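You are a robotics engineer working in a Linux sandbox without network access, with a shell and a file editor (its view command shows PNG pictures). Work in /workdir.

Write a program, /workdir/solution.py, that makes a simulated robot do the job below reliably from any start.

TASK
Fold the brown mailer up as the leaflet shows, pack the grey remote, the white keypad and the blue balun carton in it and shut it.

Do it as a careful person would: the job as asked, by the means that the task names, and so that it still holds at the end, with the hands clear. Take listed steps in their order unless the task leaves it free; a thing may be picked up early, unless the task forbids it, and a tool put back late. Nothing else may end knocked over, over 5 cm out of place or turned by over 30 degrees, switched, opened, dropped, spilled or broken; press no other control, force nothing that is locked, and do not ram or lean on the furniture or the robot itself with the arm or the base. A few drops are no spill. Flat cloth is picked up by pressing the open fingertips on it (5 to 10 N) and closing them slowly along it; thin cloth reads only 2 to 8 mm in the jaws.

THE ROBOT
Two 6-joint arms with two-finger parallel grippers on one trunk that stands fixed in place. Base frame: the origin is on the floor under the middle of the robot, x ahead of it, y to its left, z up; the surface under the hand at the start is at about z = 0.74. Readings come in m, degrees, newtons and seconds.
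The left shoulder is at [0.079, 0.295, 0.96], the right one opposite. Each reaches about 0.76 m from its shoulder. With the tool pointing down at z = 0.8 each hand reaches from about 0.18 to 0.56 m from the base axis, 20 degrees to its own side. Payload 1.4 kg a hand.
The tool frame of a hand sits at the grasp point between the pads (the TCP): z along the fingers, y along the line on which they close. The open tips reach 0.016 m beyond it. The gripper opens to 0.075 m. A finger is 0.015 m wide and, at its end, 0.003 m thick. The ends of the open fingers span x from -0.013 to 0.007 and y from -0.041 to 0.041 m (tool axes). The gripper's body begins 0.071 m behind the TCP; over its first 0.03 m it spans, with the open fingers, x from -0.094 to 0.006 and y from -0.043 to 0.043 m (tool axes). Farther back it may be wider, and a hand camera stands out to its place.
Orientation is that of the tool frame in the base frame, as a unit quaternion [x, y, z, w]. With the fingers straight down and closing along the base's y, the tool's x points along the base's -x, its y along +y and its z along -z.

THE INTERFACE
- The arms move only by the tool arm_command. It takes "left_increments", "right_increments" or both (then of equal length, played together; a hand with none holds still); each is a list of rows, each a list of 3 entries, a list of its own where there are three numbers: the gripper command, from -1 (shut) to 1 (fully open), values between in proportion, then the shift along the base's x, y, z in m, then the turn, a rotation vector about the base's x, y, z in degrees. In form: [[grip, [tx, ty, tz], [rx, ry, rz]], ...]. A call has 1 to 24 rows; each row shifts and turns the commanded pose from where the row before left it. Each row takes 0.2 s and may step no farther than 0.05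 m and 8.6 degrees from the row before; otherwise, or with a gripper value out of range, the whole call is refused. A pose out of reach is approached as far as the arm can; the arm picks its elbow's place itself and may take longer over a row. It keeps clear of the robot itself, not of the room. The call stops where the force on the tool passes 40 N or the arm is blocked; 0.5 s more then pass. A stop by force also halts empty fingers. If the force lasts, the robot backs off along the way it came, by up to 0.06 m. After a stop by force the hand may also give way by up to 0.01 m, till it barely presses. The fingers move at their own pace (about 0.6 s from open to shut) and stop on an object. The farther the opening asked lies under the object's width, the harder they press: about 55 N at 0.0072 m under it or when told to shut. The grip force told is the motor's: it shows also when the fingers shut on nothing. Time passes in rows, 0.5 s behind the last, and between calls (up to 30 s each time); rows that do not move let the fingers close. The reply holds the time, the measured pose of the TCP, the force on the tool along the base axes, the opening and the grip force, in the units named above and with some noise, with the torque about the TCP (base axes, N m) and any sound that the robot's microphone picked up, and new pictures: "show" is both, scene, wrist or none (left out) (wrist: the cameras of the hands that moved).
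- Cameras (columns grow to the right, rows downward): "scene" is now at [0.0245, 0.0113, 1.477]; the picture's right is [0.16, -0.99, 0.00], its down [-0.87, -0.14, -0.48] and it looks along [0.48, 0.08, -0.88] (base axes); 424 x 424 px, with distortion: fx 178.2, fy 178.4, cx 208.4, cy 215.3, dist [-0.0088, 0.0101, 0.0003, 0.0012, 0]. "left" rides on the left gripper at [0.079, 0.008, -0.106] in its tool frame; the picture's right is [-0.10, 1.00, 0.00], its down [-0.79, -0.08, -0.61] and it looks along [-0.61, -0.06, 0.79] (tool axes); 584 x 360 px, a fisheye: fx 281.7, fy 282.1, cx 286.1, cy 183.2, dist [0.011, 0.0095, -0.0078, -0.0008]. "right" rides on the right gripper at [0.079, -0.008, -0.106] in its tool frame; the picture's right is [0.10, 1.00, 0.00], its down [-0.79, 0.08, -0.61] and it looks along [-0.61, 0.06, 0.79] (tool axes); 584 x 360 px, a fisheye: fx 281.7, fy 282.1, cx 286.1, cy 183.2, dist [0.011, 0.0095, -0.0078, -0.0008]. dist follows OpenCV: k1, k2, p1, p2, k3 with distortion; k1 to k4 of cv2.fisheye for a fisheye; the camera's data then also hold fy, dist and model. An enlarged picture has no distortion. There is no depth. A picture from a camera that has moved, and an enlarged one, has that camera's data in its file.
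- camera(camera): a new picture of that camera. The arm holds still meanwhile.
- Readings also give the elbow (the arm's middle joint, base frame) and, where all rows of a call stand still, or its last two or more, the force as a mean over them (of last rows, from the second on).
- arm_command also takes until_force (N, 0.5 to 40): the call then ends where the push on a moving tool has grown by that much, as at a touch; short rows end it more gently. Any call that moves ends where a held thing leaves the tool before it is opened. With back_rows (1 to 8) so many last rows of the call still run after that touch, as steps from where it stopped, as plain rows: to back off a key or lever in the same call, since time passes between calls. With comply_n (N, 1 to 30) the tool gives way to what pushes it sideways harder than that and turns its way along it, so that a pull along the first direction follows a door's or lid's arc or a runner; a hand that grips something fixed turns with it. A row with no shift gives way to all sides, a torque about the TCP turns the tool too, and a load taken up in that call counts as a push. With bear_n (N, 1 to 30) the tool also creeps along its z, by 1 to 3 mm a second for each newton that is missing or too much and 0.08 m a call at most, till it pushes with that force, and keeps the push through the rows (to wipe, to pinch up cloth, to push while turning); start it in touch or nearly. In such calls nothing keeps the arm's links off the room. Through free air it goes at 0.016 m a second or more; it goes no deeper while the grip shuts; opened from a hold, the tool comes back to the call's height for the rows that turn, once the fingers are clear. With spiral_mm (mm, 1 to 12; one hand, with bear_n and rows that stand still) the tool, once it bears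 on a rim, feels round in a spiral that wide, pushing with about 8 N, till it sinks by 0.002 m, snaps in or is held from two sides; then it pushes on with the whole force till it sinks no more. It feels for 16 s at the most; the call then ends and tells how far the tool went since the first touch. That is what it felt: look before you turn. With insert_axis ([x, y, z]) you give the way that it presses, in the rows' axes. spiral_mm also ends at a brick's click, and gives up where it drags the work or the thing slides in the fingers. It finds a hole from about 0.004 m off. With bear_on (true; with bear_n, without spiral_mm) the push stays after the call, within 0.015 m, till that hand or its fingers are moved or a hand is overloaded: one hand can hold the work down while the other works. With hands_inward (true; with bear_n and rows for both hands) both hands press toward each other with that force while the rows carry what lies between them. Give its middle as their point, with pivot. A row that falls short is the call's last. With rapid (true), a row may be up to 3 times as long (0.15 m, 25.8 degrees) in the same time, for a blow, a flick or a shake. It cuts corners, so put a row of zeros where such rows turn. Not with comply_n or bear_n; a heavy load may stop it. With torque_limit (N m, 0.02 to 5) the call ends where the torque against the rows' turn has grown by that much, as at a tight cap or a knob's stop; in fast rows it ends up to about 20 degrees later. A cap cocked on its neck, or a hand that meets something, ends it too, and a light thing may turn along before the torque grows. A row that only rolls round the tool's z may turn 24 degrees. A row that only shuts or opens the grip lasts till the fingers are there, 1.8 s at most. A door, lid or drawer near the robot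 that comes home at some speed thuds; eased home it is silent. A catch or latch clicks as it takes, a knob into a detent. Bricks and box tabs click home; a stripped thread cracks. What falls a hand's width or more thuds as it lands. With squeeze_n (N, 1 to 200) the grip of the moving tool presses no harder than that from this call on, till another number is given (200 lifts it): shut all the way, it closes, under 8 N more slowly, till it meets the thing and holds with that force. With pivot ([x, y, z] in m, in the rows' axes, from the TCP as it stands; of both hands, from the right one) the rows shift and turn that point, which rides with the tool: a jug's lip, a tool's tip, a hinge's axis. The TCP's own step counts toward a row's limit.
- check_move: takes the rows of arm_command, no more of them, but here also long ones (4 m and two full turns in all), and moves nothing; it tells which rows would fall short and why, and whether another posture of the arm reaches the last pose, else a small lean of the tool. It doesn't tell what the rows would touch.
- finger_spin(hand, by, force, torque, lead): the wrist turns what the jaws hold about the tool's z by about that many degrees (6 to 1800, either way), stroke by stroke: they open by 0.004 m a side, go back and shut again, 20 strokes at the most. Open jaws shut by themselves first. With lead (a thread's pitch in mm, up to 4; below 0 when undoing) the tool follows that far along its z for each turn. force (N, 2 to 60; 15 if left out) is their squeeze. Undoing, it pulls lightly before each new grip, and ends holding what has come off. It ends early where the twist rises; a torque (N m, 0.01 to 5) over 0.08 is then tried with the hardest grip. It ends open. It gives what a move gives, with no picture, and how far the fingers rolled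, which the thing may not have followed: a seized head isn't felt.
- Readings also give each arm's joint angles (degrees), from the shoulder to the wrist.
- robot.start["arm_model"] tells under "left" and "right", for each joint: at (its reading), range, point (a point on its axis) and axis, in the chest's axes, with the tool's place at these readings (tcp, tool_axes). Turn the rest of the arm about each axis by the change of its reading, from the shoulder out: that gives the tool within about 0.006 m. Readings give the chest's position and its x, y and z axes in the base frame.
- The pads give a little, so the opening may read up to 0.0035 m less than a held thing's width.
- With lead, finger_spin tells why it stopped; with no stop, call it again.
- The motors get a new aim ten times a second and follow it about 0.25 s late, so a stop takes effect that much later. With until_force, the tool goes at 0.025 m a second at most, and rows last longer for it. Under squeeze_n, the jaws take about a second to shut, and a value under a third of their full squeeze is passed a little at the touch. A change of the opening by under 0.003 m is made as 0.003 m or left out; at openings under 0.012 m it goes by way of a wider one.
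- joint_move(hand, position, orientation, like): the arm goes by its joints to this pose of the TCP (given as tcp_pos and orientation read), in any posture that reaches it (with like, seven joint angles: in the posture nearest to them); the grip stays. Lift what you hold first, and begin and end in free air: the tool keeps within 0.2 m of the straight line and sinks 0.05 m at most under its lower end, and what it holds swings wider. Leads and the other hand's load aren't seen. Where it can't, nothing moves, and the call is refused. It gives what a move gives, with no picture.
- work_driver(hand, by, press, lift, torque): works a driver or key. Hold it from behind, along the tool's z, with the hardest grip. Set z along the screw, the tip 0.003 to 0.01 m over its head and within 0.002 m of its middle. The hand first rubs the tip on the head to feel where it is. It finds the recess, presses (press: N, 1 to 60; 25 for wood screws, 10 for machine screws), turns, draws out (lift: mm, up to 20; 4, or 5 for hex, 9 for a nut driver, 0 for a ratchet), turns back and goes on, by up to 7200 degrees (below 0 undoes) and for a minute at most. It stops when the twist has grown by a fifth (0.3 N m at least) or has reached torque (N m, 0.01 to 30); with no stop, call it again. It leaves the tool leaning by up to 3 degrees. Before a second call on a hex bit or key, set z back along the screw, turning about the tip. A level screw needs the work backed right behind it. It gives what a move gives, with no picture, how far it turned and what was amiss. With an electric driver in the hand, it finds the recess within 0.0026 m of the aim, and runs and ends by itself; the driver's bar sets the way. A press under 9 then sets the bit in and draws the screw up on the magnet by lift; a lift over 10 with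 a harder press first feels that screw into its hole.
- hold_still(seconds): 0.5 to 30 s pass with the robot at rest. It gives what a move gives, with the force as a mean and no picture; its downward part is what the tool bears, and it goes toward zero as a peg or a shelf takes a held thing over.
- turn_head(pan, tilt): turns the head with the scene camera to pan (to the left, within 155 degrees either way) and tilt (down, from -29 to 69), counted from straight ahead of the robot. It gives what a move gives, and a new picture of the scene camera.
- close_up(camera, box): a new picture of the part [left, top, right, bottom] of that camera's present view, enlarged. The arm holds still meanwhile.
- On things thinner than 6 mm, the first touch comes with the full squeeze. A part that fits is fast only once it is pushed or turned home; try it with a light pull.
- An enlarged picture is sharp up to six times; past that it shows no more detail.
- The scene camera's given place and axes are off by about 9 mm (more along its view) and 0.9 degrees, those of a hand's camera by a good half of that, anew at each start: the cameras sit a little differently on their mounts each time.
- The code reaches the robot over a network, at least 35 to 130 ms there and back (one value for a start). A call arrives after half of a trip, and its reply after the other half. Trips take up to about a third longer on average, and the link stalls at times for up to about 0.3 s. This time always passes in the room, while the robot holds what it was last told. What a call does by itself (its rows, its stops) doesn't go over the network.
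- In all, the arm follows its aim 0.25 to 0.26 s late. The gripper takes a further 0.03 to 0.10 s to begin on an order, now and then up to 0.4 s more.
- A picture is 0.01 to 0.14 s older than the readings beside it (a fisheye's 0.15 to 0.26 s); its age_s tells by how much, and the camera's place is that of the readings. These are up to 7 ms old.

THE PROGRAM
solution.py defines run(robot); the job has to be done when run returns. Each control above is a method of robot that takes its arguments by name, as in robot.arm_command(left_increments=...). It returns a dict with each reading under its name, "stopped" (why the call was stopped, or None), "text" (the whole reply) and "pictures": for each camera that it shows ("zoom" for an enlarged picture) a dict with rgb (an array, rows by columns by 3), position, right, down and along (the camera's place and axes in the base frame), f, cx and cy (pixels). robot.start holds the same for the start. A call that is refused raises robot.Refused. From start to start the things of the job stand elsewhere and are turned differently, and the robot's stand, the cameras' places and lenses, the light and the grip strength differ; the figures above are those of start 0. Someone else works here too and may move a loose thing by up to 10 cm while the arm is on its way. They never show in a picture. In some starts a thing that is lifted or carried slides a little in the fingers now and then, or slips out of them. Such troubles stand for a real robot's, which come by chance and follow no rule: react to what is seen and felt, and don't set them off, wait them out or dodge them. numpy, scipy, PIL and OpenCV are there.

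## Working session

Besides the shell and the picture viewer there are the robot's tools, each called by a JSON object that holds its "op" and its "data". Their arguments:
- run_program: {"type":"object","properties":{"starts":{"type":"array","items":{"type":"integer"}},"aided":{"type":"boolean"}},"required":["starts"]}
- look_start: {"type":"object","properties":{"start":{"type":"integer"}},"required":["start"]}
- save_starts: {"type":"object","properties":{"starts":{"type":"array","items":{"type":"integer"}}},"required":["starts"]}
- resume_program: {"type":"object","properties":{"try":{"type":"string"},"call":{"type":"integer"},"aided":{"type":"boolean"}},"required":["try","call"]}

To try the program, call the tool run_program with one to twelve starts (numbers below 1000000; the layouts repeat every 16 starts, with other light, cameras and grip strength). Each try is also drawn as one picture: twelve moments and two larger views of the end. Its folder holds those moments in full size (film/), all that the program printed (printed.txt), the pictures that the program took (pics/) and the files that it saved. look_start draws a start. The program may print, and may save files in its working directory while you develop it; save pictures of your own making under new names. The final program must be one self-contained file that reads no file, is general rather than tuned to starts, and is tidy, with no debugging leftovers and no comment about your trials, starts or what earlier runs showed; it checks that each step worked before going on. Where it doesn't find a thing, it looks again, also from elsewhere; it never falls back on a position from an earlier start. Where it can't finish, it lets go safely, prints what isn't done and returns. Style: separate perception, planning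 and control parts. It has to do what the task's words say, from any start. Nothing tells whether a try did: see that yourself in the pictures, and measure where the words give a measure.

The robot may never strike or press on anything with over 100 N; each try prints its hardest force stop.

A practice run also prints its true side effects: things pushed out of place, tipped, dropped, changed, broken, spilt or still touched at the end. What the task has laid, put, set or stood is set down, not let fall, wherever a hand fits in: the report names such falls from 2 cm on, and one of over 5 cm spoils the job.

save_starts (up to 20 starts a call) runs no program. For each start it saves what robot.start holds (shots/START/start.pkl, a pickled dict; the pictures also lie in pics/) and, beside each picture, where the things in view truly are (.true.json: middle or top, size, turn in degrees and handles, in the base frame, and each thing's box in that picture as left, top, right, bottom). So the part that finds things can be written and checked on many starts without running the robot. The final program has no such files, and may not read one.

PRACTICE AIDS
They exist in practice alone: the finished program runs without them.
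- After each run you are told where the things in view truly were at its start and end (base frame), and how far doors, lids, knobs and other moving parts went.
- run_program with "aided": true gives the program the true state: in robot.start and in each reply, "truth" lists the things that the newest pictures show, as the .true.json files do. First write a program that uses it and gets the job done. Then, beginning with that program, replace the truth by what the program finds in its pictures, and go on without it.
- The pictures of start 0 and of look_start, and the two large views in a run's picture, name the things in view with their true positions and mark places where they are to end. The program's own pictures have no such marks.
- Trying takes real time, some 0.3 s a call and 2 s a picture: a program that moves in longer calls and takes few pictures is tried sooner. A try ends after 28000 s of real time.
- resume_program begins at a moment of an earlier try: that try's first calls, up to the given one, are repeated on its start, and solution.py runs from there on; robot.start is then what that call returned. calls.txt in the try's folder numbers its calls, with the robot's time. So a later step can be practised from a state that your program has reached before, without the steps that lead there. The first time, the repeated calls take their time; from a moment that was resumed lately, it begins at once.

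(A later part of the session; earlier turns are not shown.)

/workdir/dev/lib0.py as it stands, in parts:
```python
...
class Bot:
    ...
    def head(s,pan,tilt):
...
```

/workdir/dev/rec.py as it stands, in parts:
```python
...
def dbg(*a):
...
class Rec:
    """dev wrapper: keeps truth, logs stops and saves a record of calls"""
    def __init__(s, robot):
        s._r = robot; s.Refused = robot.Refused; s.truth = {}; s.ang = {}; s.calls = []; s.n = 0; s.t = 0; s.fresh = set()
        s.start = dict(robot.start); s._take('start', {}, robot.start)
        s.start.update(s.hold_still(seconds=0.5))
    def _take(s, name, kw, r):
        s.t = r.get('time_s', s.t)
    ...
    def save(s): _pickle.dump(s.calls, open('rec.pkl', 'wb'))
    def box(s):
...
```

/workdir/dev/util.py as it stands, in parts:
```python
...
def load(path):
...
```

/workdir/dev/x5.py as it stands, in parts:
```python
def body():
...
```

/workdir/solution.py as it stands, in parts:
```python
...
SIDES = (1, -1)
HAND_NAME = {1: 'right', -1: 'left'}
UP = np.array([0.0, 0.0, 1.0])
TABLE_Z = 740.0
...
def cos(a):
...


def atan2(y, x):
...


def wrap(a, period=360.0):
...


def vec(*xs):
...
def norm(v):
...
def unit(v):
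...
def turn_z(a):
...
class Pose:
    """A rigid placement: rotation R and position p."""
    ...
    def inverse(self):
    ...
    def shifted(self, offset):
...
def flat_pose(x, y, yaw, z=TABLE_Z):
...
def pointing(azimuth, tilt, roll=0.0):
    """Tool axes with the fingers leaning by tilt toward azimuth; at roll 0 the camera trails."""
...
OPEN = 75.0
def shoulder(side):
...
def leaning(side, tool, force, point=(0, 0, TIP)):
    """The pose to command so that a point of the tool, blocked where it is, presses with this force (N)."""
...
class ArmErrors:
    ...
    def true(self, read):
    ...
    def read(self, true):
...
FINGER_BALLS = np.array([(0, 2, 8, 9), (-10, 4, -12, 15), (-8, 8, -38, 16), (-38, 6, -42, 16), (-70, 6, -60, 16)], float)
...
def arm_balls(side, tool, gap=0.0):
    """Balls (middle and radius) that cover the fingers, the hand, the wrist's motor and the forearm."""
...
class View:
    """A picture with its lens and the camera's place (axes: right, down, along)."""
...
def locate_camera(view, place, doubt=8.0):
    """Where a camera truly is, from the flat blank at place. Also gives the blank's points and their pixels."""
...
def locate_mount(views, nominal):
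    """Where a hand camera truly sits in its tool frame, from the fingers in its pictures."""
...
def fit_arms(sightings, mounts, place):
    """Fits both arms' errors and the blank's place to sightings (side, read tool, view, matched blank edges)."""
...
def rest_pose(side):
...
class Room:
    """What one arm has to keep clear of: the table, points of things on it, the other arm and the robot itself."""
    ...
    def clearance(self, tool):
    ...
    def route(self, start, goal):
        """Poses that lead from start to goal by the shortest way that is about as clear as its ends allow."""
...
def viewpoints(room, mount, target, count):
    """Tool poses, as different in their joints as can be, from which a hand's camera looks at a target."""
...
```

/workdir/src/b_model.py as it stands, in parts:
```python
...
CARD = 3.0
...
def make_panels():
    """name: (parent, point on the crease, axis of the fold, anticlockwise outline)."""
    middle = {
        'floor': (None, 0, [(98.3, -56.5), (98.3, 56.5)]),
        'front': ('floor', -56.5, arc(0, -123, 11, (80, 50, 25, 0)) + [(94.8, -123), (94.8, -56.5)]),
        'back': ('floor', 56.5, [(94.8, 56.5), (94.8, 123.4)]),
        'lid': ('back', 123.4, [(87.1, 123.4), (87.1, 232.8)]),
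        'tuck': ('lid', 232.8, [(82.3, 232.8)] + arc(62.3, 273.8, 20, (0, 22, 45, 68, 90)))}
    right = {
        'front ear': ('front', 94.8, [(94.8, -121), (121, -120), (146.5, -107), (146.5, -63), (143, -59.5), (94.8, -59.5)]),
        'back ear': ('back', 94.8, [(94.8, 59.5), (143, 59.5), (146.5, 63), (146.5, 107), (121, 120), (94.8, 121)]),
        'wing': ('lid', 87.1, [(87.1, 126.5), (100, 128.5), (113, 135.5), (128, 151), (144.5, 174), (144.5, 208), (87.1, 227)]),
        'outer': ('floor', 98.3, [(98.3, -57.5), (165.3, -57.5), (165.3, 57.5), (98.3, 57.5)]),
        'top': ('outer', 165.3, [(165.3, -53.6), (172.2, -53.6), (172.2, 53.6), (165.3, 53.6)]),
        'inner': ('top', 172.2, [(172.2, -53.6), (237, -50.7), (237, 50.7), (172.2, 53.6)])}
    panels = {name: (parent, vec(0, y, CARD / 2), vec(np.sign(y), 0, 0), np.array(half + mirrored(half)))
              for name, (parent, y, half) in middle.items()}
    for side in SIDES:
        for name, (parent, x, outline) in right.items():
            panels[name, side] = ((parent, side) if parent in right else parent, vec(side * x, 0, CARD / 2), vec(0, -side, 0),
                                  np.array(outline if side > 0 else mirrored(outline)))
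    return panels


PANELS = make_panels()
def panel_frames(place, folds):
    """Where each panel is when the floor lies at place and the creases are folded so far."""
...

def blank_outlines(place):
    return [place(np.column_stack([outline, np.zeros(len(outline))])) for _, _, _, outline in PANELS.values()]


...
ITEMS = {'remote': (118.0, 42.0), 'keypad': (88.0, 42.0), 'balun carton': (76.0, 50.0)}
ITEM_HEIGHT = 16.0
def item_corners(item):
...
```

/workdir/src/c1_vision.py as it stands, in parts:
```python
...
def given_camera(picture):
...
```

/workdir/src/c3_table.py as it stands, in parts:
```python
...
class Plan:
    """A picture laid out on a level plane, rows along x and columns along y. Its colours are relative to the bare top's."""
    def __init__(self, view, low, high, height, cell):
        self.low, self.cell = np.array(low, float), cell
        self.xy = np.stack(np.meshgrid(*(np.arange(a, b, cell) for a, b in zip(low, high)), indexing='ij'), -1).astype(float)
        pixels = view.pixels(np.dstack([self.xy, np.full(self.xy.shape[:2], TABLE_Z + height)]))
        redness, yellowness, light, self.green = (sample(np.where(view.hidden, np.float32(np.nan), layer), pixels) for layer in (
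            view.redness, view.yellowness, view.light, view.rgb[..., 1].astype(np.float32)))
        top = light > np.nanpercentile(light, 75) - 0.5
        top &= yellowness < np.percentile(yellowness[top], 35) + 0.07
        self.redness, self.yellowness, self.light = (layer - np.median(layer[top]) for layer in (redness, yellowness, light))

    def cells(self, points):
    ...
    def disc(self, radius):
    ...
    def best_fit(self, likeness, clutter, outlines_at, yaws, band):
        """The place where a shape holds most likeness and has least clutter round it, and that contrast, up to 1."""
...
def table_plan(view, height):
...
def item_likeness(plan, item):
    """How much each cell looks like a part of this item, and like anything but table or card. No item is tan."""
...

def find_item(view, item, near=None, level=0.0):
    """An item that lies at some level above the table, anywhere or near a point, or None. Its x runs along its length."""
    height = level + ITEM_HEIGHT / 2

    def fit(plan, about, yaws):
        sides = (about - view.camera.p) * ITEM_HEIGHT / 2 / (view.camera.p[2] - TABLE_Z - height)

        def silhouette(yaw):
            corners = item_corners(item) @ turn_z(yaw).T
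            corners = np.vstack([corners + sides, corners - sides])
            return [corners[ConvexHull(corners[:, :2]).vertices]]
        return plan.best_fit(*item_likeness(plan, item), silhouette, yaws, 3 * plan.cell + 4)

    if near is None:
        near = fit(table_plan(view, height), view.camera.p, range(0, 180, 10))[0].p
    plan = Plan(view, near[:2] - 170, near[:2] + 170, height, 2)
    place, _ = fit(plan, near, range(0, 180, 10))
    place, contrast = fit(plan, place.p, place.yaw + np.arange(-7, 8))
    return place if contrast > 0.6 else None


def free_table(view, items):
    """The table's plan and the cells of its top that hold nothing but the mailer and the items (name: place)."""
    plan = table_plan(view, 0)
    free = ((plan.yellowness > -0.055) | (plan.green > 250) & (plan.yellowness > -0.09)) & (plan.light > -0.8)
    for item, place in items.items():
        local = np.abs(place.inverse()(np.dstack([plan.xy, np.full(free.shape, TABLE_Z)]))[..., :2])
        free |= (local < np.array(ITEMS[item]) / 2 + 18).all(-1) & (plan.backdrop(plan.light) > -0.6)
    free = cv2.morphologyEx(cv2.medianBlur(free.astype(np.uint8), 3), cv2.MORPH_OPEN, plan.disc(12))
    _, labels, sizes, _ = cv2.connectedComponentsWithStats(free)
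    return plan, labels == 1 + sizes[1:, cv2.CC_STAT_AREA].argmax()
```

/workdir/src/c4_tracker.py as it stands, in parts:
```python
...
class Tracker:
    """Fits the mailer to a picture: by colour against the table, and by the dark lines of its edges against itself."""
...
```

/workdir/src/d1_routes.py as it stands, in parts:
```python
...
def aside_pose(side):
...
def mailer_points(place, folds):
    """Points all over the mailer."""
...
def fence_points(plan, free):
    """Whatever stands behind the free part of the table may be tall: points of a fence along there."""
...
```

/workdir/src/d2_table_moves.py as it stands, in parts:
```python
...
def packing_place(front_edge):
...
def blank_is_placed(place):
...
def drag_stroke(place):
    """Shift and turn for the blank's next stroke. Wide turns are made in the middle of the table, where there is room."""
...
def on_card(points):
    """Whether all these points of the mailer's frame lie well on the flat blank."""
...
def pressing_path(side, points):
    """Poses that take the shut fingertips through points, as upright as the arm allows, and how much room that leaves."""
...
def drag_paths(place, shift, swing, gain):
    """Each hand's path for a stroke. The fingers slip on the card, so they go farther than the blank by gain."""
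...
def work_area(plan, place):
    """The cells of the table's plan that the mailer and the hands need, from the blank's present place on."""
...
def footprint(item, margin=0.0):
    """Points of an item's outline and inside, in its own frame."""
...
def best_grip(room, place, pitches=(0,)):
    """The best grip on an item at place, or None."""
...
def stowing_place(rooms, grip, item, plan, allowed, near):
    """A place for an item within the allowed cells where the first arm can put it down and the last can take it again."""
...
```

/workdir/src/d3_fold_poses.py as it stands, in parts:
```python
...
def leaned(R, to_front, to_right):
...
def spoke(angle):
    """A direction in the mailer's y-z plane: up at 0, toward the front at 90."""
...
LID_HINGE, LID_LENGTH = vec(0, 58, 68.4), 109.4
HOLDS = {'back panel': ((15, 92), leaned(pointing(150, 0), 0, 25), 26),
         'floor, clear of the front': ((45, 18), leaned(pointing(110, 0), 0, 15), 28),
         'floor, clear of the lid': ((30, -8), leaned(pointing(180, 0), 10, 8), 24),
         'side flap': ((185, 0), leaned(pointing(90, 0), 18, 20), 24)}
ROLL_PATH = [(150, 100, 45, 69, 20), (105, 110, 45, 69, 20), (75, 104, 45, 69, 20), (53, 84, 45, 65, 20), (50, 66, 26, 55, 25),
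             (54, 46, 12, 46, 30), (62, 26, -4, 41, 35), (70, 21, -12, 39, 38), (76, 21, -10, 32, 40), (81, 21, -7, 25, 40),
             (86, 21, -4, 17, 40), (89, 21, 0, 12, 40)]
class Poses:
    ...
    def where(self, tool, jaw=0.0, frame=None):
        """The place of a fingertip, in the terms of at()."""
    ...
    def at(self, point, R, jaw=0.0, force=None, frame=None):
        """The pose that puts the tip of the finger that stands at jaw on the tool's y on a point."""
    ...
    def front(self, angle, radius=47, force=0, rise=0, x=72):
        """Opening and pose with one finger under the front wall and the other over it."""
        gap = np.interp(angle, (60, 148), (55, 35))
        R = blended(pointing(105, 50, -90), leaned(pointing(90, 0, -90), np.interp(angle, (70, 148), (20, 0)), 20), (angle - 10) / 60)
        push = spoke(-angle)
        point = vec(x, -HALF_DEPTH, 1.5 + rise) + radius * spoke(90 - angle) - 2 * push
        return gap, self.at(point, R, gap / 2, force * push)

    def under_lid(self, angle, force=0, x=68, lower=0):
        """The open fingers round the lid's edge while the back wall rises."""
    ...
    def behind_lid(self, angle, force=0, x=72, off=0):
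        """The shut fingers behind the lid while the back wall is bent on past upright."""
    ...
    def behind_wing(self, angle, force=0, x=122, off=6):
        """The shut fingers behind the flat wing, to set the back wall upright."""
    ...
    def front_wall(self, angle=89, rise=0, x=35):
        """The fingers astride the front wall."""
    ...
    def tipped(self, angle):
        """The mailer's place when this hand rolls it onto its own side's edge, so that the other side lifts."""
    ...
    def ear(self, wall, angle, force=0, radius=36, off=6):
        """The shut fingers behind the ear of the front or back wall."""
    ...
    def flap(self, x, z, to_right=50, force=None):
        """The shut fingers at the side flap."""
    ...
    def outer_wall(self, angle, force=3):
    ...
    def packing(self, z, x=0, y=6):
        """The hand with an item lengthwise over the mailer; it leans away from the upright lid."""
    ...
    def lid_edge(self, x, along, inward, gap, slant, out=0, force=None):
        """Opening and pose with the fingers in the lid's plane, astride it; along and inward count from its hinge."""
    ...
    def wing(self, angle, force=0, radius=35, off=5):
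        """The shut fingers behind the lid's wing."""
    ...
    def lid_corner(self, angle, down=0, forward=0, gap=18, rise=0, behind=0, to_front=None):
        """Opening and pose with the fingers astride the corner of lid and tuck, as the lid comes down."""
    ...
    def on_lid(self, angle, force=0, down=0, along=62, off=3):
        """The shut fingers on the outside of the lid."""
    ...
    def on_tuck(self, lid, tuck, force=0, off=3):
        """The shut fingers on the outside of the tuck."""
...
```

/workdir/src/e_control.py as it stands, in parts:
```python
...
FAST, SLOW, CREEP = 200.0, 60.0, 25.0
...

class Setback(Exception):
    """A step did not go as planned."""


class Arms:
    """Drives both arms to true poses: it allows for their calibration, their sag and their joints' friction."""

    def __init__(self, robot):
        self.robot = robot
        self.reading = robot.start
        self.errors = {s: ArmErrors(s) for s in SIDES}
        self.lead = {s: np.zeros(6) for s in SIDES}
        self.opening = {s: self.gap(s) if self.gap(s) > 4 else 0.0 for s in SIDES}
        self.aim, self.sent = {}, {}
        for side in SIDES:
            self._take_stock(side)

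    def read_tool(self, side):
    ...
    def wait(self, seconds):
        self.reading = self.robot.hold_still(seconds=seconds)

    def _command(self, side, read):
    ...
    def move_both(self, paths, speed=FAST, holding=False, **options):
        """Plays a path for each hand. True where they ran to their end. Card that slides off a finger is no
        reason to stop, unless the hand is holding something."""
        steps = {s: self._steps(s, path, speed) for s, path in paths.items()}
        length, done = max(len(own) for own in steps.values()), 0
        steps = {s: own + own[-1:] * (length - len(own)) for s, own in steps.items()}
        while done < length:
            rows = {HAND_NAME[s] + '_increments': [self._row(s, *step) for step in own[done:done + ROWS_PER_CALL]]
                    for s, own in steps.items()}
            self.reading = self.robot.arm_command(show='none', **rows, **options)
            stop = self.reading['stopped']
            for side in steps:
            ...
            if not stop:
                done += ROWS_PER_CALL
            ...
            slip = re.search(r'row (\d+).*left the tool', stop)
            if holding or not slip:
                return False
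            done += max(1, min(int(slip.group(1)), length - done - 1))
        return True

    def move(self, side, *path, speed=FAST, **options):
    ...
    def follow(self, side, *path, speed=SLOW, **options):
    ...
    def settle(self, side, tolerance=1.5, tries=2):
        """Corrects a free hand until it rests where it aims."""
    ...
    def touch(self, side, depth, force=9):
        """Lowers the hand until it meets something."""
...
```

```bash
cd /workdir; cat > src/c5_eyes.py <<'E'


# ---------------------------------------------------------------------------
# Perception: what is known of the scene
# ---------------------------------------------------------------------------

class Setback(Exception):
    """A step did not go as planned."""


WHOLE_TABLE = np.array([(300, 540, TABLE_Z), (300, -640, TABLE_Z), (800, 0, TABLE_Z)])


class Eyes:
    """Takes the pictures and keeps what they last showed of the mailer, the items and the table."""

    def __init__(self, robot, arms):
        self.robot, self.arms = robot, arms
        self.mounts = {s: arms.read_tool(s).inverse() @ given_camera(robot.start['pictures'][HAND_NAME[s]]) for s in SIDES}
        self.head, self.correction = None, Pose()
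        self.place, self.folds, self.set_folds = None, dict.fromkeys(FOLD_NAMES, 0.0), {}
        self.items, self.plan, self.free = {}, None, None

    def turn_head(self, pan=0, tilt=60):
        self.head = View(self.robot.turn_head(pan=pan, tilt=tilt)['pictures']['scene'])

    def _balls(self, side, margin):
        return arm_balls(side, self.arms.tool(side), self.arms.gap(side)) + (0, 0, 0, margin)

    def scene_view(self, points, margin):
        """An enlarged picture of the head's camera that takes in these points and a margin round them."""
        camera, size = self.head.camera @ self.correction, self.head.light.shape[0]
        pixels = self.head.pixels(points, camera)
        half = np.ptp(pixels, axis=0).max() / 2 + margin * self.head.focus[0] / norm(points.mean(0) - camera.p)
        half = np.clip(half, size / 13, size / 2 - 1)
        middle = np.clip((pixels.min(0) + pixels.max(0)) / 2, half, size - 1 - half)
        picture = self.robot.close_up(camera='scene', box=[int(v) for v in (*(middle - half), *(middle + half))])['pictures']['zoom']
        return View(picture, given_camera(picture) @ self.correction, np.vstack([self._balls(s, 8) for s in SIDES]))

    def hand_view(self, side):
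        self.arms.wait(1.0)
        picture = self.robot.camera(camera=HAND_NAME[side])['pictures'][HAND_NAME[side]]
        return View(picture, self.arms.tool(side) @ self.mounts[side], self._balls(side, -3)[:2 * len(FINGER_BALLS)])

    def find_blank(self):
        place = find_blank(self.scene_view(WHOLE_TABLE, 0))
        if place is None:
            raise Setback('the flat mailer is not to be seen')
        self.place = place
        self.look()

    def look(self, *outcomes, loose=None):
        """Fits the mailer to a new picture. Outcomes are folds that may have come about; loose ones have a range."""
        guesses = [{**self.folds, **outcome, **self.set_folds} for outcome in outcomes or [{}]]
        corners = np.vstack([mailer_corners(self.place, folds) for folds in guesses])
        for far in (False, True):
            view = self.scene_view(corners, 150 if far else 40)
            place, folds, quality = Tracker(view).fit(self.place, guesses, loose or {}, far)
            if quality > 0.62:
                self.place, self.folds = flat_pose(*place.p[:2], place.yaw), {**folds, **self.set_folds}
                return view
        raise Setback('the mailer does not look as it should')

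    def settle_folds(self, folds):
        """Notes folds that are locked from now on."""
        self.set_folds.update(folds)
        self.folds.update(folds)

    def calibrate(self, sightings):
        """Works out the errors of arms and cameras from the hands' views (side, read tool, view) of the flat blank."""
        for side in SIDES:
            self.mounts[side] = locate_mount([view for s, _, view in sightings if s == side], self.mounts[side])
        matched = []
        for side, tool, view in sightings:
            view.camera = self.arms.errors[side].true(tool) @ self.mounts[side]
            matched.append((side, tool, view, locate_camera(view, self.place)[1]))
        before, view = self.place, self.look()
        if norm(self.place.p - before.p) > 3 or abs(wrap(self.place.yaw - before.yaw)) > 1:
            raise Setback('the mailer was moved while the hands looked at it')
        errors, place, misfit = fit_arms(matched, self.mounts, self.place)
        if misfit > 1.0:
            raise Setback('the pictures of the hands do not agree')
        self.correction = self.correction @ view.camera.inverse() @ locate_camera(view, place)[0]
        self.place = place
        return errors

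    def _note_item(self, item, place):
        if place is not None:
            on_blank = not self.set_folds and self.folds['front'] < 20 and on_card(self.place.inverse()(place.p[None]))
            self.items[item] = flat_pose(*place.p[:2], place.yaw, TABLE_Z + CARD * on_blank)
        return place is not None

    def find_items(self, items):
        """Looks over the whole table for these items, and then closely at each. Gives the view of the table."""
        view = self.scene_view(WHOLE_TABLE, 0)
        for item in items:
            self.items.pop(item, None)
            near = rough_place(view, item)
            if not self._note_item(item, find_item(self.scene_view(near[None], 150), item, near)):
                self._note_item(item, find_item(view, item, near))
        return view

    def survey(self):
        self.plan, self.free = free_table(self.find_items(ITEMS), self.items)

    def item_below(self, side, item):
        """Looks with a hand's camera for an item near where it was seen."""
        return self._note_item(item, find_item(self.hand_view(side), item, self.items[item].p))

    def obstacles(self):
        points = [mailer_points(self.place, self.folds)]
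        points += [place(footprint(item) + ITEM_HEIGHT * UP) for item, place in self.items.items()]
        return np.vstack(points + [fence_points(self.plan, self.free)])
E
python3 - <<'E'
import re
def sub(p,a,b):
    t=open(p).read(); assert a in t,(p,a); open(p,'w').write(t.replace(a,b))
sub('/workdir/src/b_model.py','''def blank_outlines(place):''','''def mailer_corners(place, folds):
    return np.vstack([frame(np.column_stack([outline, np.full(len(outline), CARD / 2)]))
                      for frame, (_, _, _, outline) in zip(panel_frames(place, folds).values(), PANELS.values())])


def blank_outlines(place):''')
sub('/workdir/src/c3_table.py',open('/workdir/src/c3_table.py').read().split('def find_item(')[1].split('def free_table')[0],'''view, item, near, level=0.0):
    """An item that lies near a point, at some level above the table, or None. Its x runs along its length."""
    plan = Plan(view, near[:2] - 170, near[:2] + 170, level + ITEM_HEIGHT / 2, 2)
    place, _ = fit_item(view, plan, item, near, range(0, 180, 10))
    place, contrast = fit_item(view, plan, item, place.p, place.yaw + np.arange(-7, 8))
    return place if contrast > 0.6 else None


''')
sub('/workdir/src/c3_table.py','def find_item(','''def fit_item(view, plan, item, about, yaws):
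    sides = (about - view.camera.p) * ITEM_HEIGHT / 2 / (view.camera.p[2] - TABLE_Z - plan.height)

    def silhouette(yaw):
        corners = item_corners(item) @ turn_z(yaw).T
        corners = np.vstack([corners + sides, corners - sides])
        return [corners[ConvexHull(corners[:, :2]).vertices]]
    return plan.best_fit(*item_likeness(plan, item), silhouette, yaws, 3 * plan.cell + 4)


def rough_place(view, item):
    """The point of the table that looks most like an item."""
    return fit_item(view, table_plan(view, ITEM_HEIGHT / 2), item, view.camera.p, range(0, 180, 10))[0].p


def find_item(''')
sub('/workdir/src/c3_table.py','self.low, self.cell = np.array(low, float), cell','self.low, self.height, self.cell = np.array(low, float), height, cell')
p='/workdir/src/e_control.py'
sub(p,'''class Setback(Exception):
    """A step did not go as planned."""


''','')
t=open(p).read().replace('_take_stock','take_stock'); open(p,'w').write(t)
sub(p,'''        self.aim, self.sent = {}, {}
''','''        self.aim, self.sent, self.clicks = {}, {}, 0
''')
sub(p,'''        self.reading = self.robot.hold_still(seconds=seconds)
''','''        self._note(self.robot.hold_still(seconds=seconds))

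    def _note(self, reading):
        self.reading = reading
        self.clicks += 'click' in reading.get('heard', '')
''')
sub(p,'''self.reading = self.robot.arm_command(show='none', **rows, **options)''','''self._note(self.robot.arm_command(show='none', **rows, **options))''')
sub(p,'''Plays a path for each hand. True where they ran to their end. Card that slides off a finger is no
        reason to stop, unless the hand is holding something.''','''Plays a path for each hand. False where a touch that was asked for ended it; any other stop is a setback.
        Card that slides off a finger is no reason to stop, unless the hand is holding something.''')
sub(p,'''            if holding or not slip:
                return False
''','''            if 'until_force' in options and not slip:
                return False
            if holding or not slip:
                raise Setback(stop)
''')
sub('/workdir/src/d3_fold_poses.py',open('/workdir/src/d3_fold_poses.py').read().split('HOLDS = ')[1].split('ROLL_PATH')[0],'''{'back panel': ((15, 92), 60, leaned(pointing(150, 0), 0, 25), 26),
         'floor, clear of the front': ((45, 18), 60, leaned(pointing(110, 0), 0, 15), 28),
         'floor, clear of the lid': ((30, -8), 110, leaned(pointing(180, 0), 10, 8), 24),
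         'side flap': ((185, 0), 90, leaned(pointing(90, 0), 18, 20), 24)}
''')
E
cat > src/f_hands.py <<'E'


class Hands:
    """The single moves of the job. Each goes by what the eyes last saw."""

    def __init__(self, arms, eyes):
        self.arms, self.eyes = arms, eyes
        self.holds = dict.fromkeys(SIDES)
        self.load = None

    def poses(self, side):
        return Poses(side, self.eyes.place, self.eyes.folds)

    def room(self, side, gap=OPEN):
        other = arm_balls(-side, self.arms.tool(-side), self.arms.gap(-side))
        return Room(side, gap, self.eyes.obstacles(), other)

    def go(self, side, opening, pose, settle=True):
        """Takes a free hand round whatever is in its way to a pose."""
        self.arms.move(side, opening, *self.room(side, opening).route(self.arms.aim[side], pose))
        if settle:
            self.arms.settle(side)

    def rest(self, side):
        if norm(self.arms.aim[side].p - rest_pose(side).p) > 30:
            self.release(side)
            self.go(side, self.arms.opening[side], rest_pose(side), settle=False)

    def stand_aside(self):
        self.arms.move_both({s: [aside_pose(s)] for s in SIDES})

    def release(self, side):
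        """Ends a hold on the mailer."""
        hold, self.holds[side] = self.holds[side], None
        if hold == 'lid':
            self.arms.follow(side, 40)
            self.arms.shift(side, -105 * self.arms.aim[side].R[:, 2], speed=100)
        elif hold == 'front wall':
            self.arms.follow(side, 36)
            self.arms.shift(side, 75 * UP, speed=100)
        elif hold:
            self.arms.shift(side, (HOLDS[hold][1] + 5) * UP, speed=FAST)
            self.arms.take_stock(side)

    def withdraw(self):
        """After a setback: puts down what is held and takes both hands off the work."""
        def free(side):
            if self.load and self.load[0] == side:
                self.put_down(self.load[2])
            elif not self.holds[side] and self.room(side, self.arms.gap(side)).clearance(self.arms.tool(side)) < 20:
                self.arms.shift(side, -50 * self.arms.aim[side].R[:, 2] + 15 * UP)
            self.rest(side)

        for side in sorted(SIDES, key=lambda s: bool(self.holds[s])):
            for _ in range(3):
                try:
                    free(side)
                    break
                except Setback:
                    self.load = None

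    # The flat blank

    def look_round(self):
        """Both hands look at the blank from several sides. Gives the sightings."""
        sightings = []
        for side in SIDES:
            for pose in viewpoints(self.room(side), self.eyes.mounts[side], self.eyes.place((0, 50, 0)), 6):
                self.go(side, OPEN, pose, settle=False)
                view = self.eyes.hand_view(side)
                sightings.append((side, self.arms.read_tool(side), view))
            self.go(side, OPEN, aside_pose(side), settle=False)
        return sightings

    def slide(self, paths):
        """Presses shut fingers lightly on something flat and draws it along."""
        arms = self.arms
        for side, path in paths.items():
            self.go(side, 0, path[0].shifted(45 * UP))
            arms.move(side, path[0].shifted(18 * UP))
        for side in paths:
            if not arms.touch(side, 35):
                raise Setback('the fingers met nothing to press on')
        paths = {s: [pose.shifted(arms.tool(s).p - path[0].p) for pose in path] for s, path in paths.items()}
        arms.move_both({s: [arms.aim[s]] * 2 for s in paths}, bear_n=4)
        arms.move_both({s: path[1:] for s, path in paths.items()}, 80, bear_n=4)
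        lag = {s: (path[-1].p - arms.tool(s).p) * (1, 1, 0) for s, path in paths.items()}
        arms.move_both({s: [arms.aim[s].shifted(lag[s])] for s in paths}, 80, bear_n=4)
        eased = {s: arms.aim[s].shifted(5 * UP + (arms.tool(s).p - arms.aim[s].p) * (0.7, 0.7, 0)) for s in paths}
        arms.move_both({s: [eased[s], eased[s].shifted(55 * UP), rest_pose(s)] for s in paths})
        for side in paths:
            arms.take_stock(side)

    # The items

    def take(self, side, item, pitches=(0,)):
        """Grips an item across its width and lifts it a little."""
        arms, eyes = self.arms, self.eyes

        def come_over():
            grip = best_grip(self.room(side), eyes.items[item], pitches) if item in eyes.items else None
            if grip is None:
                raise Setback(f'the {item} is not where the hand can take it')
            self.go(side, OPEN, (eyes.items[item] @ grip).shifted(85 * UP), settle=False)
            return grip

        come_over()
        expected = eyes.items[item]
        if not eyes.item_below(side, item):
            self.rest(side)
            eyes.find_items([item])
        grip = come_over()
        place = eyes.items[item]
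        if norm(place.p - expected.p) > 25:
            eyes.item_below(side, item)
            grip, place = come_over(), eyes.items[item]
        arms.move(side, (place @ grip).shifted(22 * UP))
        arms.settle(side)
        arms.touch(side, 36)
        height = arms.tool(side).p[2] - (place @ grip).p[2]
        if height > 5:
            raise Setback(f'a finger came down on something beside the {item}')
        arms.follow(side, (place @ grip).shifted((height + 3.5) * UP))
        arms.follow(side, 0, squeeze_n=25)
        if not -6 < arms.gap(side) - ITEMS[item][1] < 3:
            arms.follow(side, OPEN, squeeze_n=200)
            raise Setback(f'the jaws did not shut across the {item}')
        self.load = (side, item, eyes.items.pop(item), grip)
        self.carry((place @ grip).shifted(32 * UP), speed=100)

    def carry(self, *path, speed=150, **options):
        side, item = self.load[:2]
        try:
            ended = self.arms.move(side, *path, speed=speed, holding=True, **options)
            if self.arms.gap(side) < ITEMS[item][1] - 8:
                raise Setback(f'the {item} has slipped out of the fingers')
            return ended
        except Setback:
            if self.arms.gap(side) < ITEMS[item][1] - 8:
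                self.load = None
                self.arms.follow(side, 30, squeeze_n=200)
            raise

    def put_down(self, place):
        side, item, _, grip = self.load
        self.carry((place @ grip).shifted(32 * UP))
        self.carry((place @ grip).shifted(10 * UP), speed=SLOW)
        self.carry((place @ grip).shifted(-6 * UP), speed=CREEP, until_force=7)
        self.load = None
        self.arms.follow(side, min(OPEN, ITEMS[item][1] + 18), squeeze_n=200)
        self.arms.shift(side, 60 * UP, speed=FAST)
        self.eyes.items[item] = place

    def put_in(self, level):
        """Lays the held item on the pile in the mailer."""
        side, item = self.load[:2]
        arms, poses = self.arms, self.poses(side)
        beside, height = poses.packing(62, 300, -20), 27 + level * ITEM_HEIGHT
        self.carry(Pose(arms.aim[side].R, beside.p), beside, poses.packing(112, 195, -15), poses.packing(112, 0, -15))
        arms.settle(side)
        self.carry(poses.packing(100), speed=SLOW)
        self.carry(poses.packing(height), speed=CREEP, until_force=10)
        way_out = [poses.packing(80), poses.packing(108, 0, -15), poses.packing(112, 195, -15), poses.packing(112, 300, -30)]
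        if arms.tool(side).p[2] - poses.packing(height).p[2] > 8:
            self.carry(*way_out[1:])
            raise Setback(f'something is in the way of the {item}')
        self.load = None
        arms.follow(side, arms.gap(side) + 8, squeeze_n=200)
        arms.move(side, *way_out, speed=150)

    # Holding the mailer

    def press(self, side, hold):
        """Presses the card to the table with the shut fingers and leaves them pressing."""
        if self.holds[side] == hold:
            return
        self.release(side)
        arms, poses = self.arms, self.poses(side)
        spot, over, R, force = HOLDS[hold]
        self.go(side, 0, poses.at(vec(*spot, over), R), settle=False)
        arms.move(side, poses.at(vec(*spot, 25), R))
        arms.settle(side, 3, tries=1)
        self.holds[side] = hold
        if not arms.touch(side, 45):
            raise Setback('the fingers met nothing to press on')
        touched = poses.where(arms.tool(side))
        arms.follow(side, *(poses.at(touched, R, force=-share * force * UP) for share in (0.5, 1)), speed=30)
        arms.follow(side, arms.aim[side], arms.aim[side], bear_n=(3 - force) * R[2, 2], bear_on=True)

    def _pinch(self, side, hold):
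        self.holds[side] = hold
        self.arms.follow(side, 0)
        if not 0.7 < self.arms.gap(side) < 4.5:
            raise Setback(f'the jaws did not shut on the {hold} alone')

    def pinch_wall(self, side):
        poses, angle = self.poses(side), self.eyes.folds['front']
        self.go(side, 36, poses.front_wall(angle, 70))
        self.arms.follow(side, poses.front_wall(angle))
        self._pinch(side, 'front wall')
        self.arms.follow(side, poses.front_wall())

    def shift_mailer(self, side, place):
        """Slides the mailer by its pinched front wall."""
        goal = Poses(side, place, self.eyes.folds)
        self.arms.follow(side, goal.front_wall(rise=3), goal.front_wall(), speed=70)
        self.eyes.place = place

    def pinch_lid(self, side):
        poses = self.poses(side)
        self.go(side, *poses.lid_edge(70, 36, 20, 40, 73, out=105))
        self.arms.follow(side, poses.lid_edge(70, 36, 20, 40, 73)[1])
        self._pinch(side, 'lid')

    # Folding. Card springs back, so each crease is bent well past its angle and kept there for a while.

    def peel(self, tilt, force):
        """With the back panel held, pushes a finger against the front edge and lifts it by friction alone.
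        That leaves a slight fold in the back crease, so that fingers fit under either end."""
        arms, poses = self.arms, self.poses(1)
        self.go(1, OPEN, poses.peel(vec(45, -134, 50), tilt))
        arms.move(1, poses.peel(vec(45, -134, 14), tilt))
        arms.touch(1, 32)
        down = poses.where(arms.tool(1), OPEN / 2)
        arms.follow(1, poses.peel(down, tilt, -4 * UP), poses.peel(down + (0, 18, 0), tilt, (0, 3, -4)), speed=CREEP)
        edge = np.minimum(poses.where(arms.tool(1), OPEN / 2), (np.inf, np.inf, down[2]))
        path, crease = [poses.peel(edge, tilt, (0, force, -4))] * 2, edge + (0, 179.5, 0)
        for angle in (2, 5, 10, 16, 24, 32, 44):
            outward = spoke(90 - angle)
            path.append(poses.peel(crease + 179.5 * outward, tilt, UP - force * outward))
        arms.follow(1, *path)
        lifted = (poses.where(arms.tool(1), OPEN / 2) - crease) @ outward > 169.5
        if lifted:
            arms.wait(6)
        arms.shift(1, poses.place.R @ (0, -50, 20), speed=FAST)
        return lifted

    def reach_under_front(self):
        poses = self.poses(1)
        gap, under = poses.front(0, 32, rise=14, x=62)
        before = under.shifted(poses.place.R @ (9.8, -36.7, 0))
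        self.go(1, gap, before.shifted(50 * UP))
        self.arms.move(1, before)
        self.arms.follow(1, under)
        self.arms.touch(1, 30)

    def reach_round_front(self, angle):
        poses = self.poses(1)
        self.go(1, *poses.front(angle, 90, rise=20))
        self.arms.follow(1, poses.front(angle, 85)[1], poses.front(angle)[1])

    def fold_front(self, start):
        poses, path = self.poses(1), []
        for angle, radius in ((10, 33), (25, 38), (45, 44), (70, 47), (90, 47), (110, 47), (130, 47), (145, 47)):
            path += poses.front(angle, radius, 5) if angle > start else ()
        self.arms.follow(1, *path, speed=45)
        self.arms.wait(10)
        way_out = [poses.front(angle) for angle in (120, 95, 70)] + [poses.front(67, 85), poses.front(67, 85, rise=50)]
        self.arms.follow(1, *(pose for _, pose in way_out), speed=100)

    def raise_back(self):
        poses, start = self.poses(-1), max(16, self.eyes.folds['back'])
        self.go(-1, 60, poses.under_lid(start, x=165, lower=18).shifted(60 * UP))
        self.arms.follow(-1, poses.under_lid(start, x=165, lower=18), speed=100)
        self.arms.follow(-1, poses.under_lid(start, x=110, lower=18), poses.under_lid(start, 1))
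        self.arms.follow(-1, *(poses.under_lid(angle, 2.5) for angle in (30, 45, 60, 75, 92) if angle > start), speed=70)
        self.arms.wait(8)
        self.arms.follow(-1, *(poses.under_lid(angle) for angle in (75, 60, 45)), poses.under_lid(45, x=180), speed=100)

    def fold_back(self):
        poses, start = self.poses(-1), self.eyes.folds['back'] - 3
        self.go(-1, 0, poses.behind_lid(start, x=190, off=10))
        self.arms.follow(-1, poses.behind_lid(start, off=10), speed=100)
        self.arms.follow(-1, *(poses.behind_lid(angle, 2.5) for angle in (60, 75, 90, 105, 120, 135, 145) if angle > start), speed=70)
        self.arms.wait(10)
        self.arms.follow(-1, *(poses.behind_lid(angle) for angle in (125, 105, 85, 75)), poses.behind_lid(75, x=190), speed=100)

    def straighten_back(self, side, angle):
        poses, start = self.poses(side), min(70, self.eyes.folds['back'])
        self.go(side, 0, poses.behind_wing(start, x=200, off=20))
        self.arms.follow(side, poses.behind_wing(start, off=20), speed=100)
        self.arms.follow(side, poses.behind_wing(80, 1), poses.behind_wing(angle, 1))
        self.arms.wait(5)
        self.arms.follow(side, poses.behind_wing(72, off=15), poses.behind_wing(72, x=200, off=15), speed=100)

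    def fold_ear(self, side, wall):
        arms, poses = self.arms, self.poses(side)
        if wall == 'back':
            self.go(side, 0, poses.ear(wall, -15, radius=85))
        else:
            self.go(side, 0, poses.ear(wall, -10, off=12).shifted(70 * UP))
        arms.follow(side, poses.ear(wall, -10, off=12), speed=120)
        arms.follow(side, *(poses.ear(wall, angle, 2.5) for angle in (*range(15, 121, 15), 133, 148)), speed=70)
        arms.wait(10)
        clear = poses.ear(wall, 60, radius=80)
        arms.follow(side, *(poses.ear(wall, angle) for angle in (120, 95, 75, 60)), clear, clear.shifted(60 * UP), speed=100)

    def raise_side(self, side):
        """The holding hand tips the mailer, so that a finger fits under the side flap and can lift it."""
        arms, poses, held = self.arms, self.poses(side), self.arms.aim[-side]
        self.go(side, 0, poses.flap(270, 70), settle=False)
        arms.follow(-side, self.poses(-side).tipped(7) @ poses.place.inverse() @ held)
        arms.move(side, poses.flap(262, 14))
        arms.settle(side)
        arms.follow(side, poses.flap(255, 6), poses.flap(190, 6))
        arms.move_both({-side: [held], side: [poses.flap(155, 6)]}, SLOW)
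        arms.follow(side, *(poses.outer_wall(angle) for angle in (15, 30, 45, 60, 77, 92)))
        arms.wait(5)
        arms.follow(side, poses.outer_wall(70, 0), poses.outer_wall(50, 0), poses.flap(200, 45, 45), poses.flap(270, 35, 45), speed=100)

    def roll_side(self, side):
        """Rolls the side flap over the ears and pushes its tabs into the floor. True where they were heard to click."""
        arms, poses, clicks = self.arms, self.poses(side), self.arms.clicks
        self.go(side, *poses.roll(235, 80, 45, 69, 20))
        for step in ROLL_PATH:
            arms.follow(side, *poses.roll(*step, force=(-2, 0, 0) if step[0] < 60 else None), speed=50)
        for push in (18, 24, 28):
            arms.follow(side, 0)
            arms.wait(1)
            arms.follow(side, *poses.roll(90, 22, 0, 16, 44, (5, 0, 0)))
            for z, down in ((16, 0), (13, 5), (13, 12), (13, push)):
                arms.follow(side, poses.roll(90, z, 0, 16, 46, (5, 0, -down))[1], speed=15)
            arms.wait(2)
            if arms.clicks > clicks:
                break
            arms.follow(side, *poses.roll(89, 21, 0, 12, 40))
        arms.follow(side, *poses.roll(85, 30, 0, 24, 46))
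        arms.shift(side, -75 * arms.aim[side].R[:, 2])
        return arms.clicks > clicks

    def fold_tuck(self, side):
        """The stiff crease bends the wrist aside, so the finger's lag sets how hard it leans into the next step."""
        arms, poses, held = self.arms, self.poses(side), self.arms.aim[-side]
        self.go(side, *poses.lid_edge(25, 157, -14, 56, 60, out=90))
        arms.follow(side, *poses.lid_edge(25, 157, -8, 56, 50))
        angle, force = -5.0, 8.0
        for _ in range(16):
            goal = min(angle + 18, 122)
            gap, pose = poses.tuck(goal, force)
            brace = leaning(-side, held, -poses.lid.R[:, 2] * force * max(cos(goal), 0), held.inverse()(pose(FINGERTIP)))
            arms.move_both({side: [gap, pose], -side: [brace]}, SLOW)
            _, along, inward = poses.where(arms.tool(side), gap / 2, poses.lid)
            angle = atan2(inward, along - 123.4 - LID_LENGTH)
            force = np.clip(force + 0.2 * (goal - angle), 3, 16)
            if angle > 117:
                break
        arms.wait(5)
        way_out = [poses.lid_edge(25, 112, 48, 56, 50), poses.lid_edge(25, 140, 48, 56, 50), poses.lid_edge(25, 140, 48, 56, 60, out=90)]
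        arms.move_both({side: [pose for _, pose in way_out], -side: [held]}, SLOW)

    def fold_wing(self, side):
        arms, poses, held = self.arms, self.poses(side), self.arms.aim[-side]
        self.go(side, 0, poses.wing(-15, radius=90))
        arms.follow(side, poses.wing(-10, off=12), speed=120)
        arms.follow(side, *(poses.wing(angle, 3.5) for angle in range(15, 121, 15)), speed=80)
        arms.move_both({side: [poses.wing(angle, force) for angle, force in ((135, 4), (150, 5), (165, 6), (175, 6))],
                        -side: [leaning(-side, held, -3 * poses.place.R[:, 1])]}, SLOW)
        arms.wait(4)
        arms.move_both({side: [poses.wing(angle) for angle in (150, 120, 95, 75, 60)] + [poses.wing(60, radius=85)], -side: [held]}, 100)

    def break_lid(self, side):
        arms, poses = self.arms, self.poses(side)
        self.go(side, *poses.lid_corner(0, gap=38, rise=50, behind=-40, to_front=15))
        arms.follow(side, poses.lid_corner(0, gap=38, rise=35, behind=12, to_front=0)[1])
        arms.settle(side)
        arms.follow(side, poses.lid_corner(0, gap=38, rise=2, behind=12)[1], *poses.lid_corner(0, behind=1))
        arms.follow(side, *(poses.lid_corner(*step)[1] for step in ((3, 8, 2), (8, 12, 2), (16, 12), (24, 11), (32, 9), (40, 8), (50, 7))), speed=40)
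        arms.wait(6)
        arms.follow(side, *poses.lid_corner(35, gap=30), *poses.lid_corner(20, gap=40, rise=5), poses.lid_corner(20, gap=40, rise=35)[1])

    def shut(self, side):
        arms, lid, tuck = self.arms, self.poses(side), self.poses(-side)
        start, bent_to = self.eyes.folds['lid'], self.eyes.folds['tuck']
        self.go(side, 0, lid.on_lid(start, along=130, off=25))
        arms.follow(side, lid.on_lid(start, off=12))
        arms.follow(side, lid.on_lid(start + 5, 2, 3), lid.on_lid(45, 5, 4), speed=40)
        self.go(-side, 0, tuck.on_tuck(45, bent_to, off=40))
        for a, b, force in ((45, bent_to, 2), (45, bent_to / 2 + 59, 4), (45, 118, 7), (52, 118, 7), (58, 118, 7), (64, 118, 7)):
            arms.move_both({side: [lid.on_lid(a, 8, 2)], -side: [tuck.on_tuck(a, b, force)]}, 40)
        arms.follow(-side, tuck.on_tuck(64, 95), tuck.on_tuck(64, 95, off=40).shifted(20 * UP))
        arms.follow(side, *(lid.on_lid(*step) for step in ((72, 11), (80, 12), (86, 13), (90, 15), (90, 24))), speed=30)
        arms.wait(10)
        arms.shift(side, 70 * UP)
E
cat > src/g_job.py <<'E'


# ---------------------------------------------------------------------------
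# The job
# ---------------------------------------------------------------------------

class Unfinished(Exception):
    """A step failed again and again."""


PITCHES = (0, -15, 15, -30, 30)


class Job:
    def __init__(self, robot):
        self.arms = Arms(robot)
        self.eyes = Eyes(robot, self.arms)
        self.hands = Hands(self.arms, self.eyes)
        self.calibrated, self.reserved, self.gain = False, None, 1.7
        self.latched, self.packed = set(), []

    def steps(self):
        return [('find the mailer and the items', self.get_bearings),
                ('make room for the mailer', self.make_room),
                ('fold the front wall', self.fold_front),
                ('fold the back wall', self.fold_back),
                ('fold the ears', self.fold_ears),
                ('fold and lock the side walls', self.lock_sides),
                ('pack the items', self.pack),
                ("fold the lid's tuck and wings", self.fold_lid_flaps),
                ('shut the mailer', self.shut)]

    def insist(self, what, done, act, look, tries=4):
        """Acts and looks until something is done. After a setback the hands let go and the eyes start afresh."""
        for attempt in range(tries):
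            if done():
                return
            try:
                act(attempt)
                look()
            except Setback as setback:
                print(f'Setback, {what}: {setback}')
                self.hands.withdraw()
                try:
                    look()
                except Setback as setback:
                    print(f'Setback, {what}: {setback}')
        if not done():
            raise Unfinished(what)

    def insist_on_fold(self, name, least, act, loose, tries=4):
        what = ' '.join(name[::-1]) if False else str(name)
        self.insist(what, lambda: self.eyes.folds[name] >= least, act,
                    lambda: self.eyes.look({name: least + 10}, {}, loose={name: (-10, 110), **loose}), tries)

    def get_bearings(self):
        eyes, hands = self.eyes, self.hands

        def calibrate(attempt):
            hands.stand_aside()
            eyes.turn_head(*((0, 60), (12, 55), (-12, 55), (0, 60))[attempt])
            eyes.find_blank()
            eyes.survey()
            self.arms.errors = eyes.calibrate(hands.look_round())
            for side in SIDES:
                self.arms.take_stock(side)
            eyes.survey()
            self.calibrated = True

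        self.insist('calibration', lambda: self.calibrated and len(eyes.items) == len(ITEMS), calibrate, lambda: None)

    def allowed_cells(self, item, reserved):
        plan, taken = self.eyes.plan, np.zeros(self.eyes.free.shape, np.uint8)
        for other, place in self.eyes.items.items():
            if other != item:
                taken[plan.cells(place(footprint(other)))] = 1
        room = cv2.erode(self.eyes.free.astype(np.uint8), plan.disc(12)) > cv2.dilate(taken, plan.disc(28))
        return room & ~reserved

    def nearer_first(self, item):
        return sorted(SIDES, key=lambda s: norm(self.eyes.items[item].p - shoulder(s)))

    def packing_side(self, item):
        sides = self.nearer_first(item) if item in self.eyes.items else []
        return next((s for s in sides if best_grip(self.hands.room(s), self.eyes.items[item])), None)

    def is_stowed(self, item):
        if self.packing_side(item) is None:
            return False
        return not self.reserved[self.eyes.plan.cells(self.eyes.items[item](footprint(item, -6)))].any()

    def stow(self, item):
        """Brings an item a step nearer to a place out of the mailer's way where a hand can take it from straight above."""
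        eyes, hands = self.eyes, self.hands
        if item not in eyes.items:
            raise Setback(f'the {item} is not to be seen')
        place, rooms = eyes.items[item], {s: hands.room(s) for s in SIDES}
        grips = {s: best_grip(rooms[s], place, PITCHES) for s in self.nearer_first(item)}
        takers = [s for s in grips if grips[s]]
        if not takers:
            side, top = next(iter(grips)), place.p + ITEM_HEIGHT * UP
            pull = unit((vec(400, -250 * side, 0) - top) * (1, 1, 0))
            return hands.slide({side: pressing_path(side, [top + t * pull for t in (-8, 30, 70)])[0]})
        options = [(s, s, self.reserved, place.p[:2]) for s in takers]
        options += [(s, -s, np.zeros_like(self.reserved), vec(400, 0)) for s in takers]
        for side, retaker, reserved, near in options:
            goal = stowing_place([rooms[side], rooms[retaker]], grips[side], item, eyes.plan, self.allowed_cells(item, reserved), near)
            if goal:
                hands.take(side, item, PITCHES)
                held = hands.load[3]
                hands.put_down(goal if np.trace(held.R.T @ grips[side].R) > 1 else goal @ Pose(turn_z(180)))
                return hands.stand_aside()
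        raise Setback(f'there is no place for the {item}')

    def make_room(self):
        eyes, hands = self.eyes, self.hands

        def survey():
            hands.stand_aside()
            eyes.find_blank()
            eyes.survey()
            self.reserved = work_area(eyes.plan, eyes.place)

        def drag(_):
            shift, swing = drag_stroke(eyes.place)
            before = eyes.place
            hands.slide(drag_paths(before, shift, swing, self.gain))
            eyes.find_blank()
            asked = np.r_[shift, 1.5 * swing]
            went = np.r_[eyes.place(BLANK_MIDDLE) - before(BLANK_MIDDLE), 1.5 * wrap(eyes.place.yaw - before.yaw)]
            if norm(asked) > 25:
                self.gain = np.clip(self.gain / np.clip(went @ asked / (asked @ asked), 0.75, 1.5), 1.0, 2.2)

        self.reserved = work_area(eyes.plan, eyes.place)
        for item in sorted(ITEMS, key=lambda item: norm(eyes.items[item].p - WALLS_PLACE.p), reverse=True):
            self.insist(f'the {item} out of the way', lambda: self.is_stowed(item), lambda _: self.stow(item), survey, tries=6)
        self.insist('the blank in the middle', lambda: blank_is_placed(eyes.place), drag, lambda: None, tries=14)

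    def fold_front(self):
        eyes, hands = self.eyes, self.hands

        def act(attempt):
            start = eyes.folds['front']
            if start > 25:
                hands.press(-1, 'floor, clear of the front')
                hands.reach_round_front(start)
            else:
                hands.press(-1, 'back panel')
                if eyes.folds['back'] < 8:
                    eyes.look()
                    if not any(hands.peel(tilt, force) for tilt, force in ((7, 13), (4, 13), (7, 15))):
                        raise Setback('the front edge slipped off the finger')
                hands.reach_under_front()
                hands.press(-1, 'floor, clear of the front')
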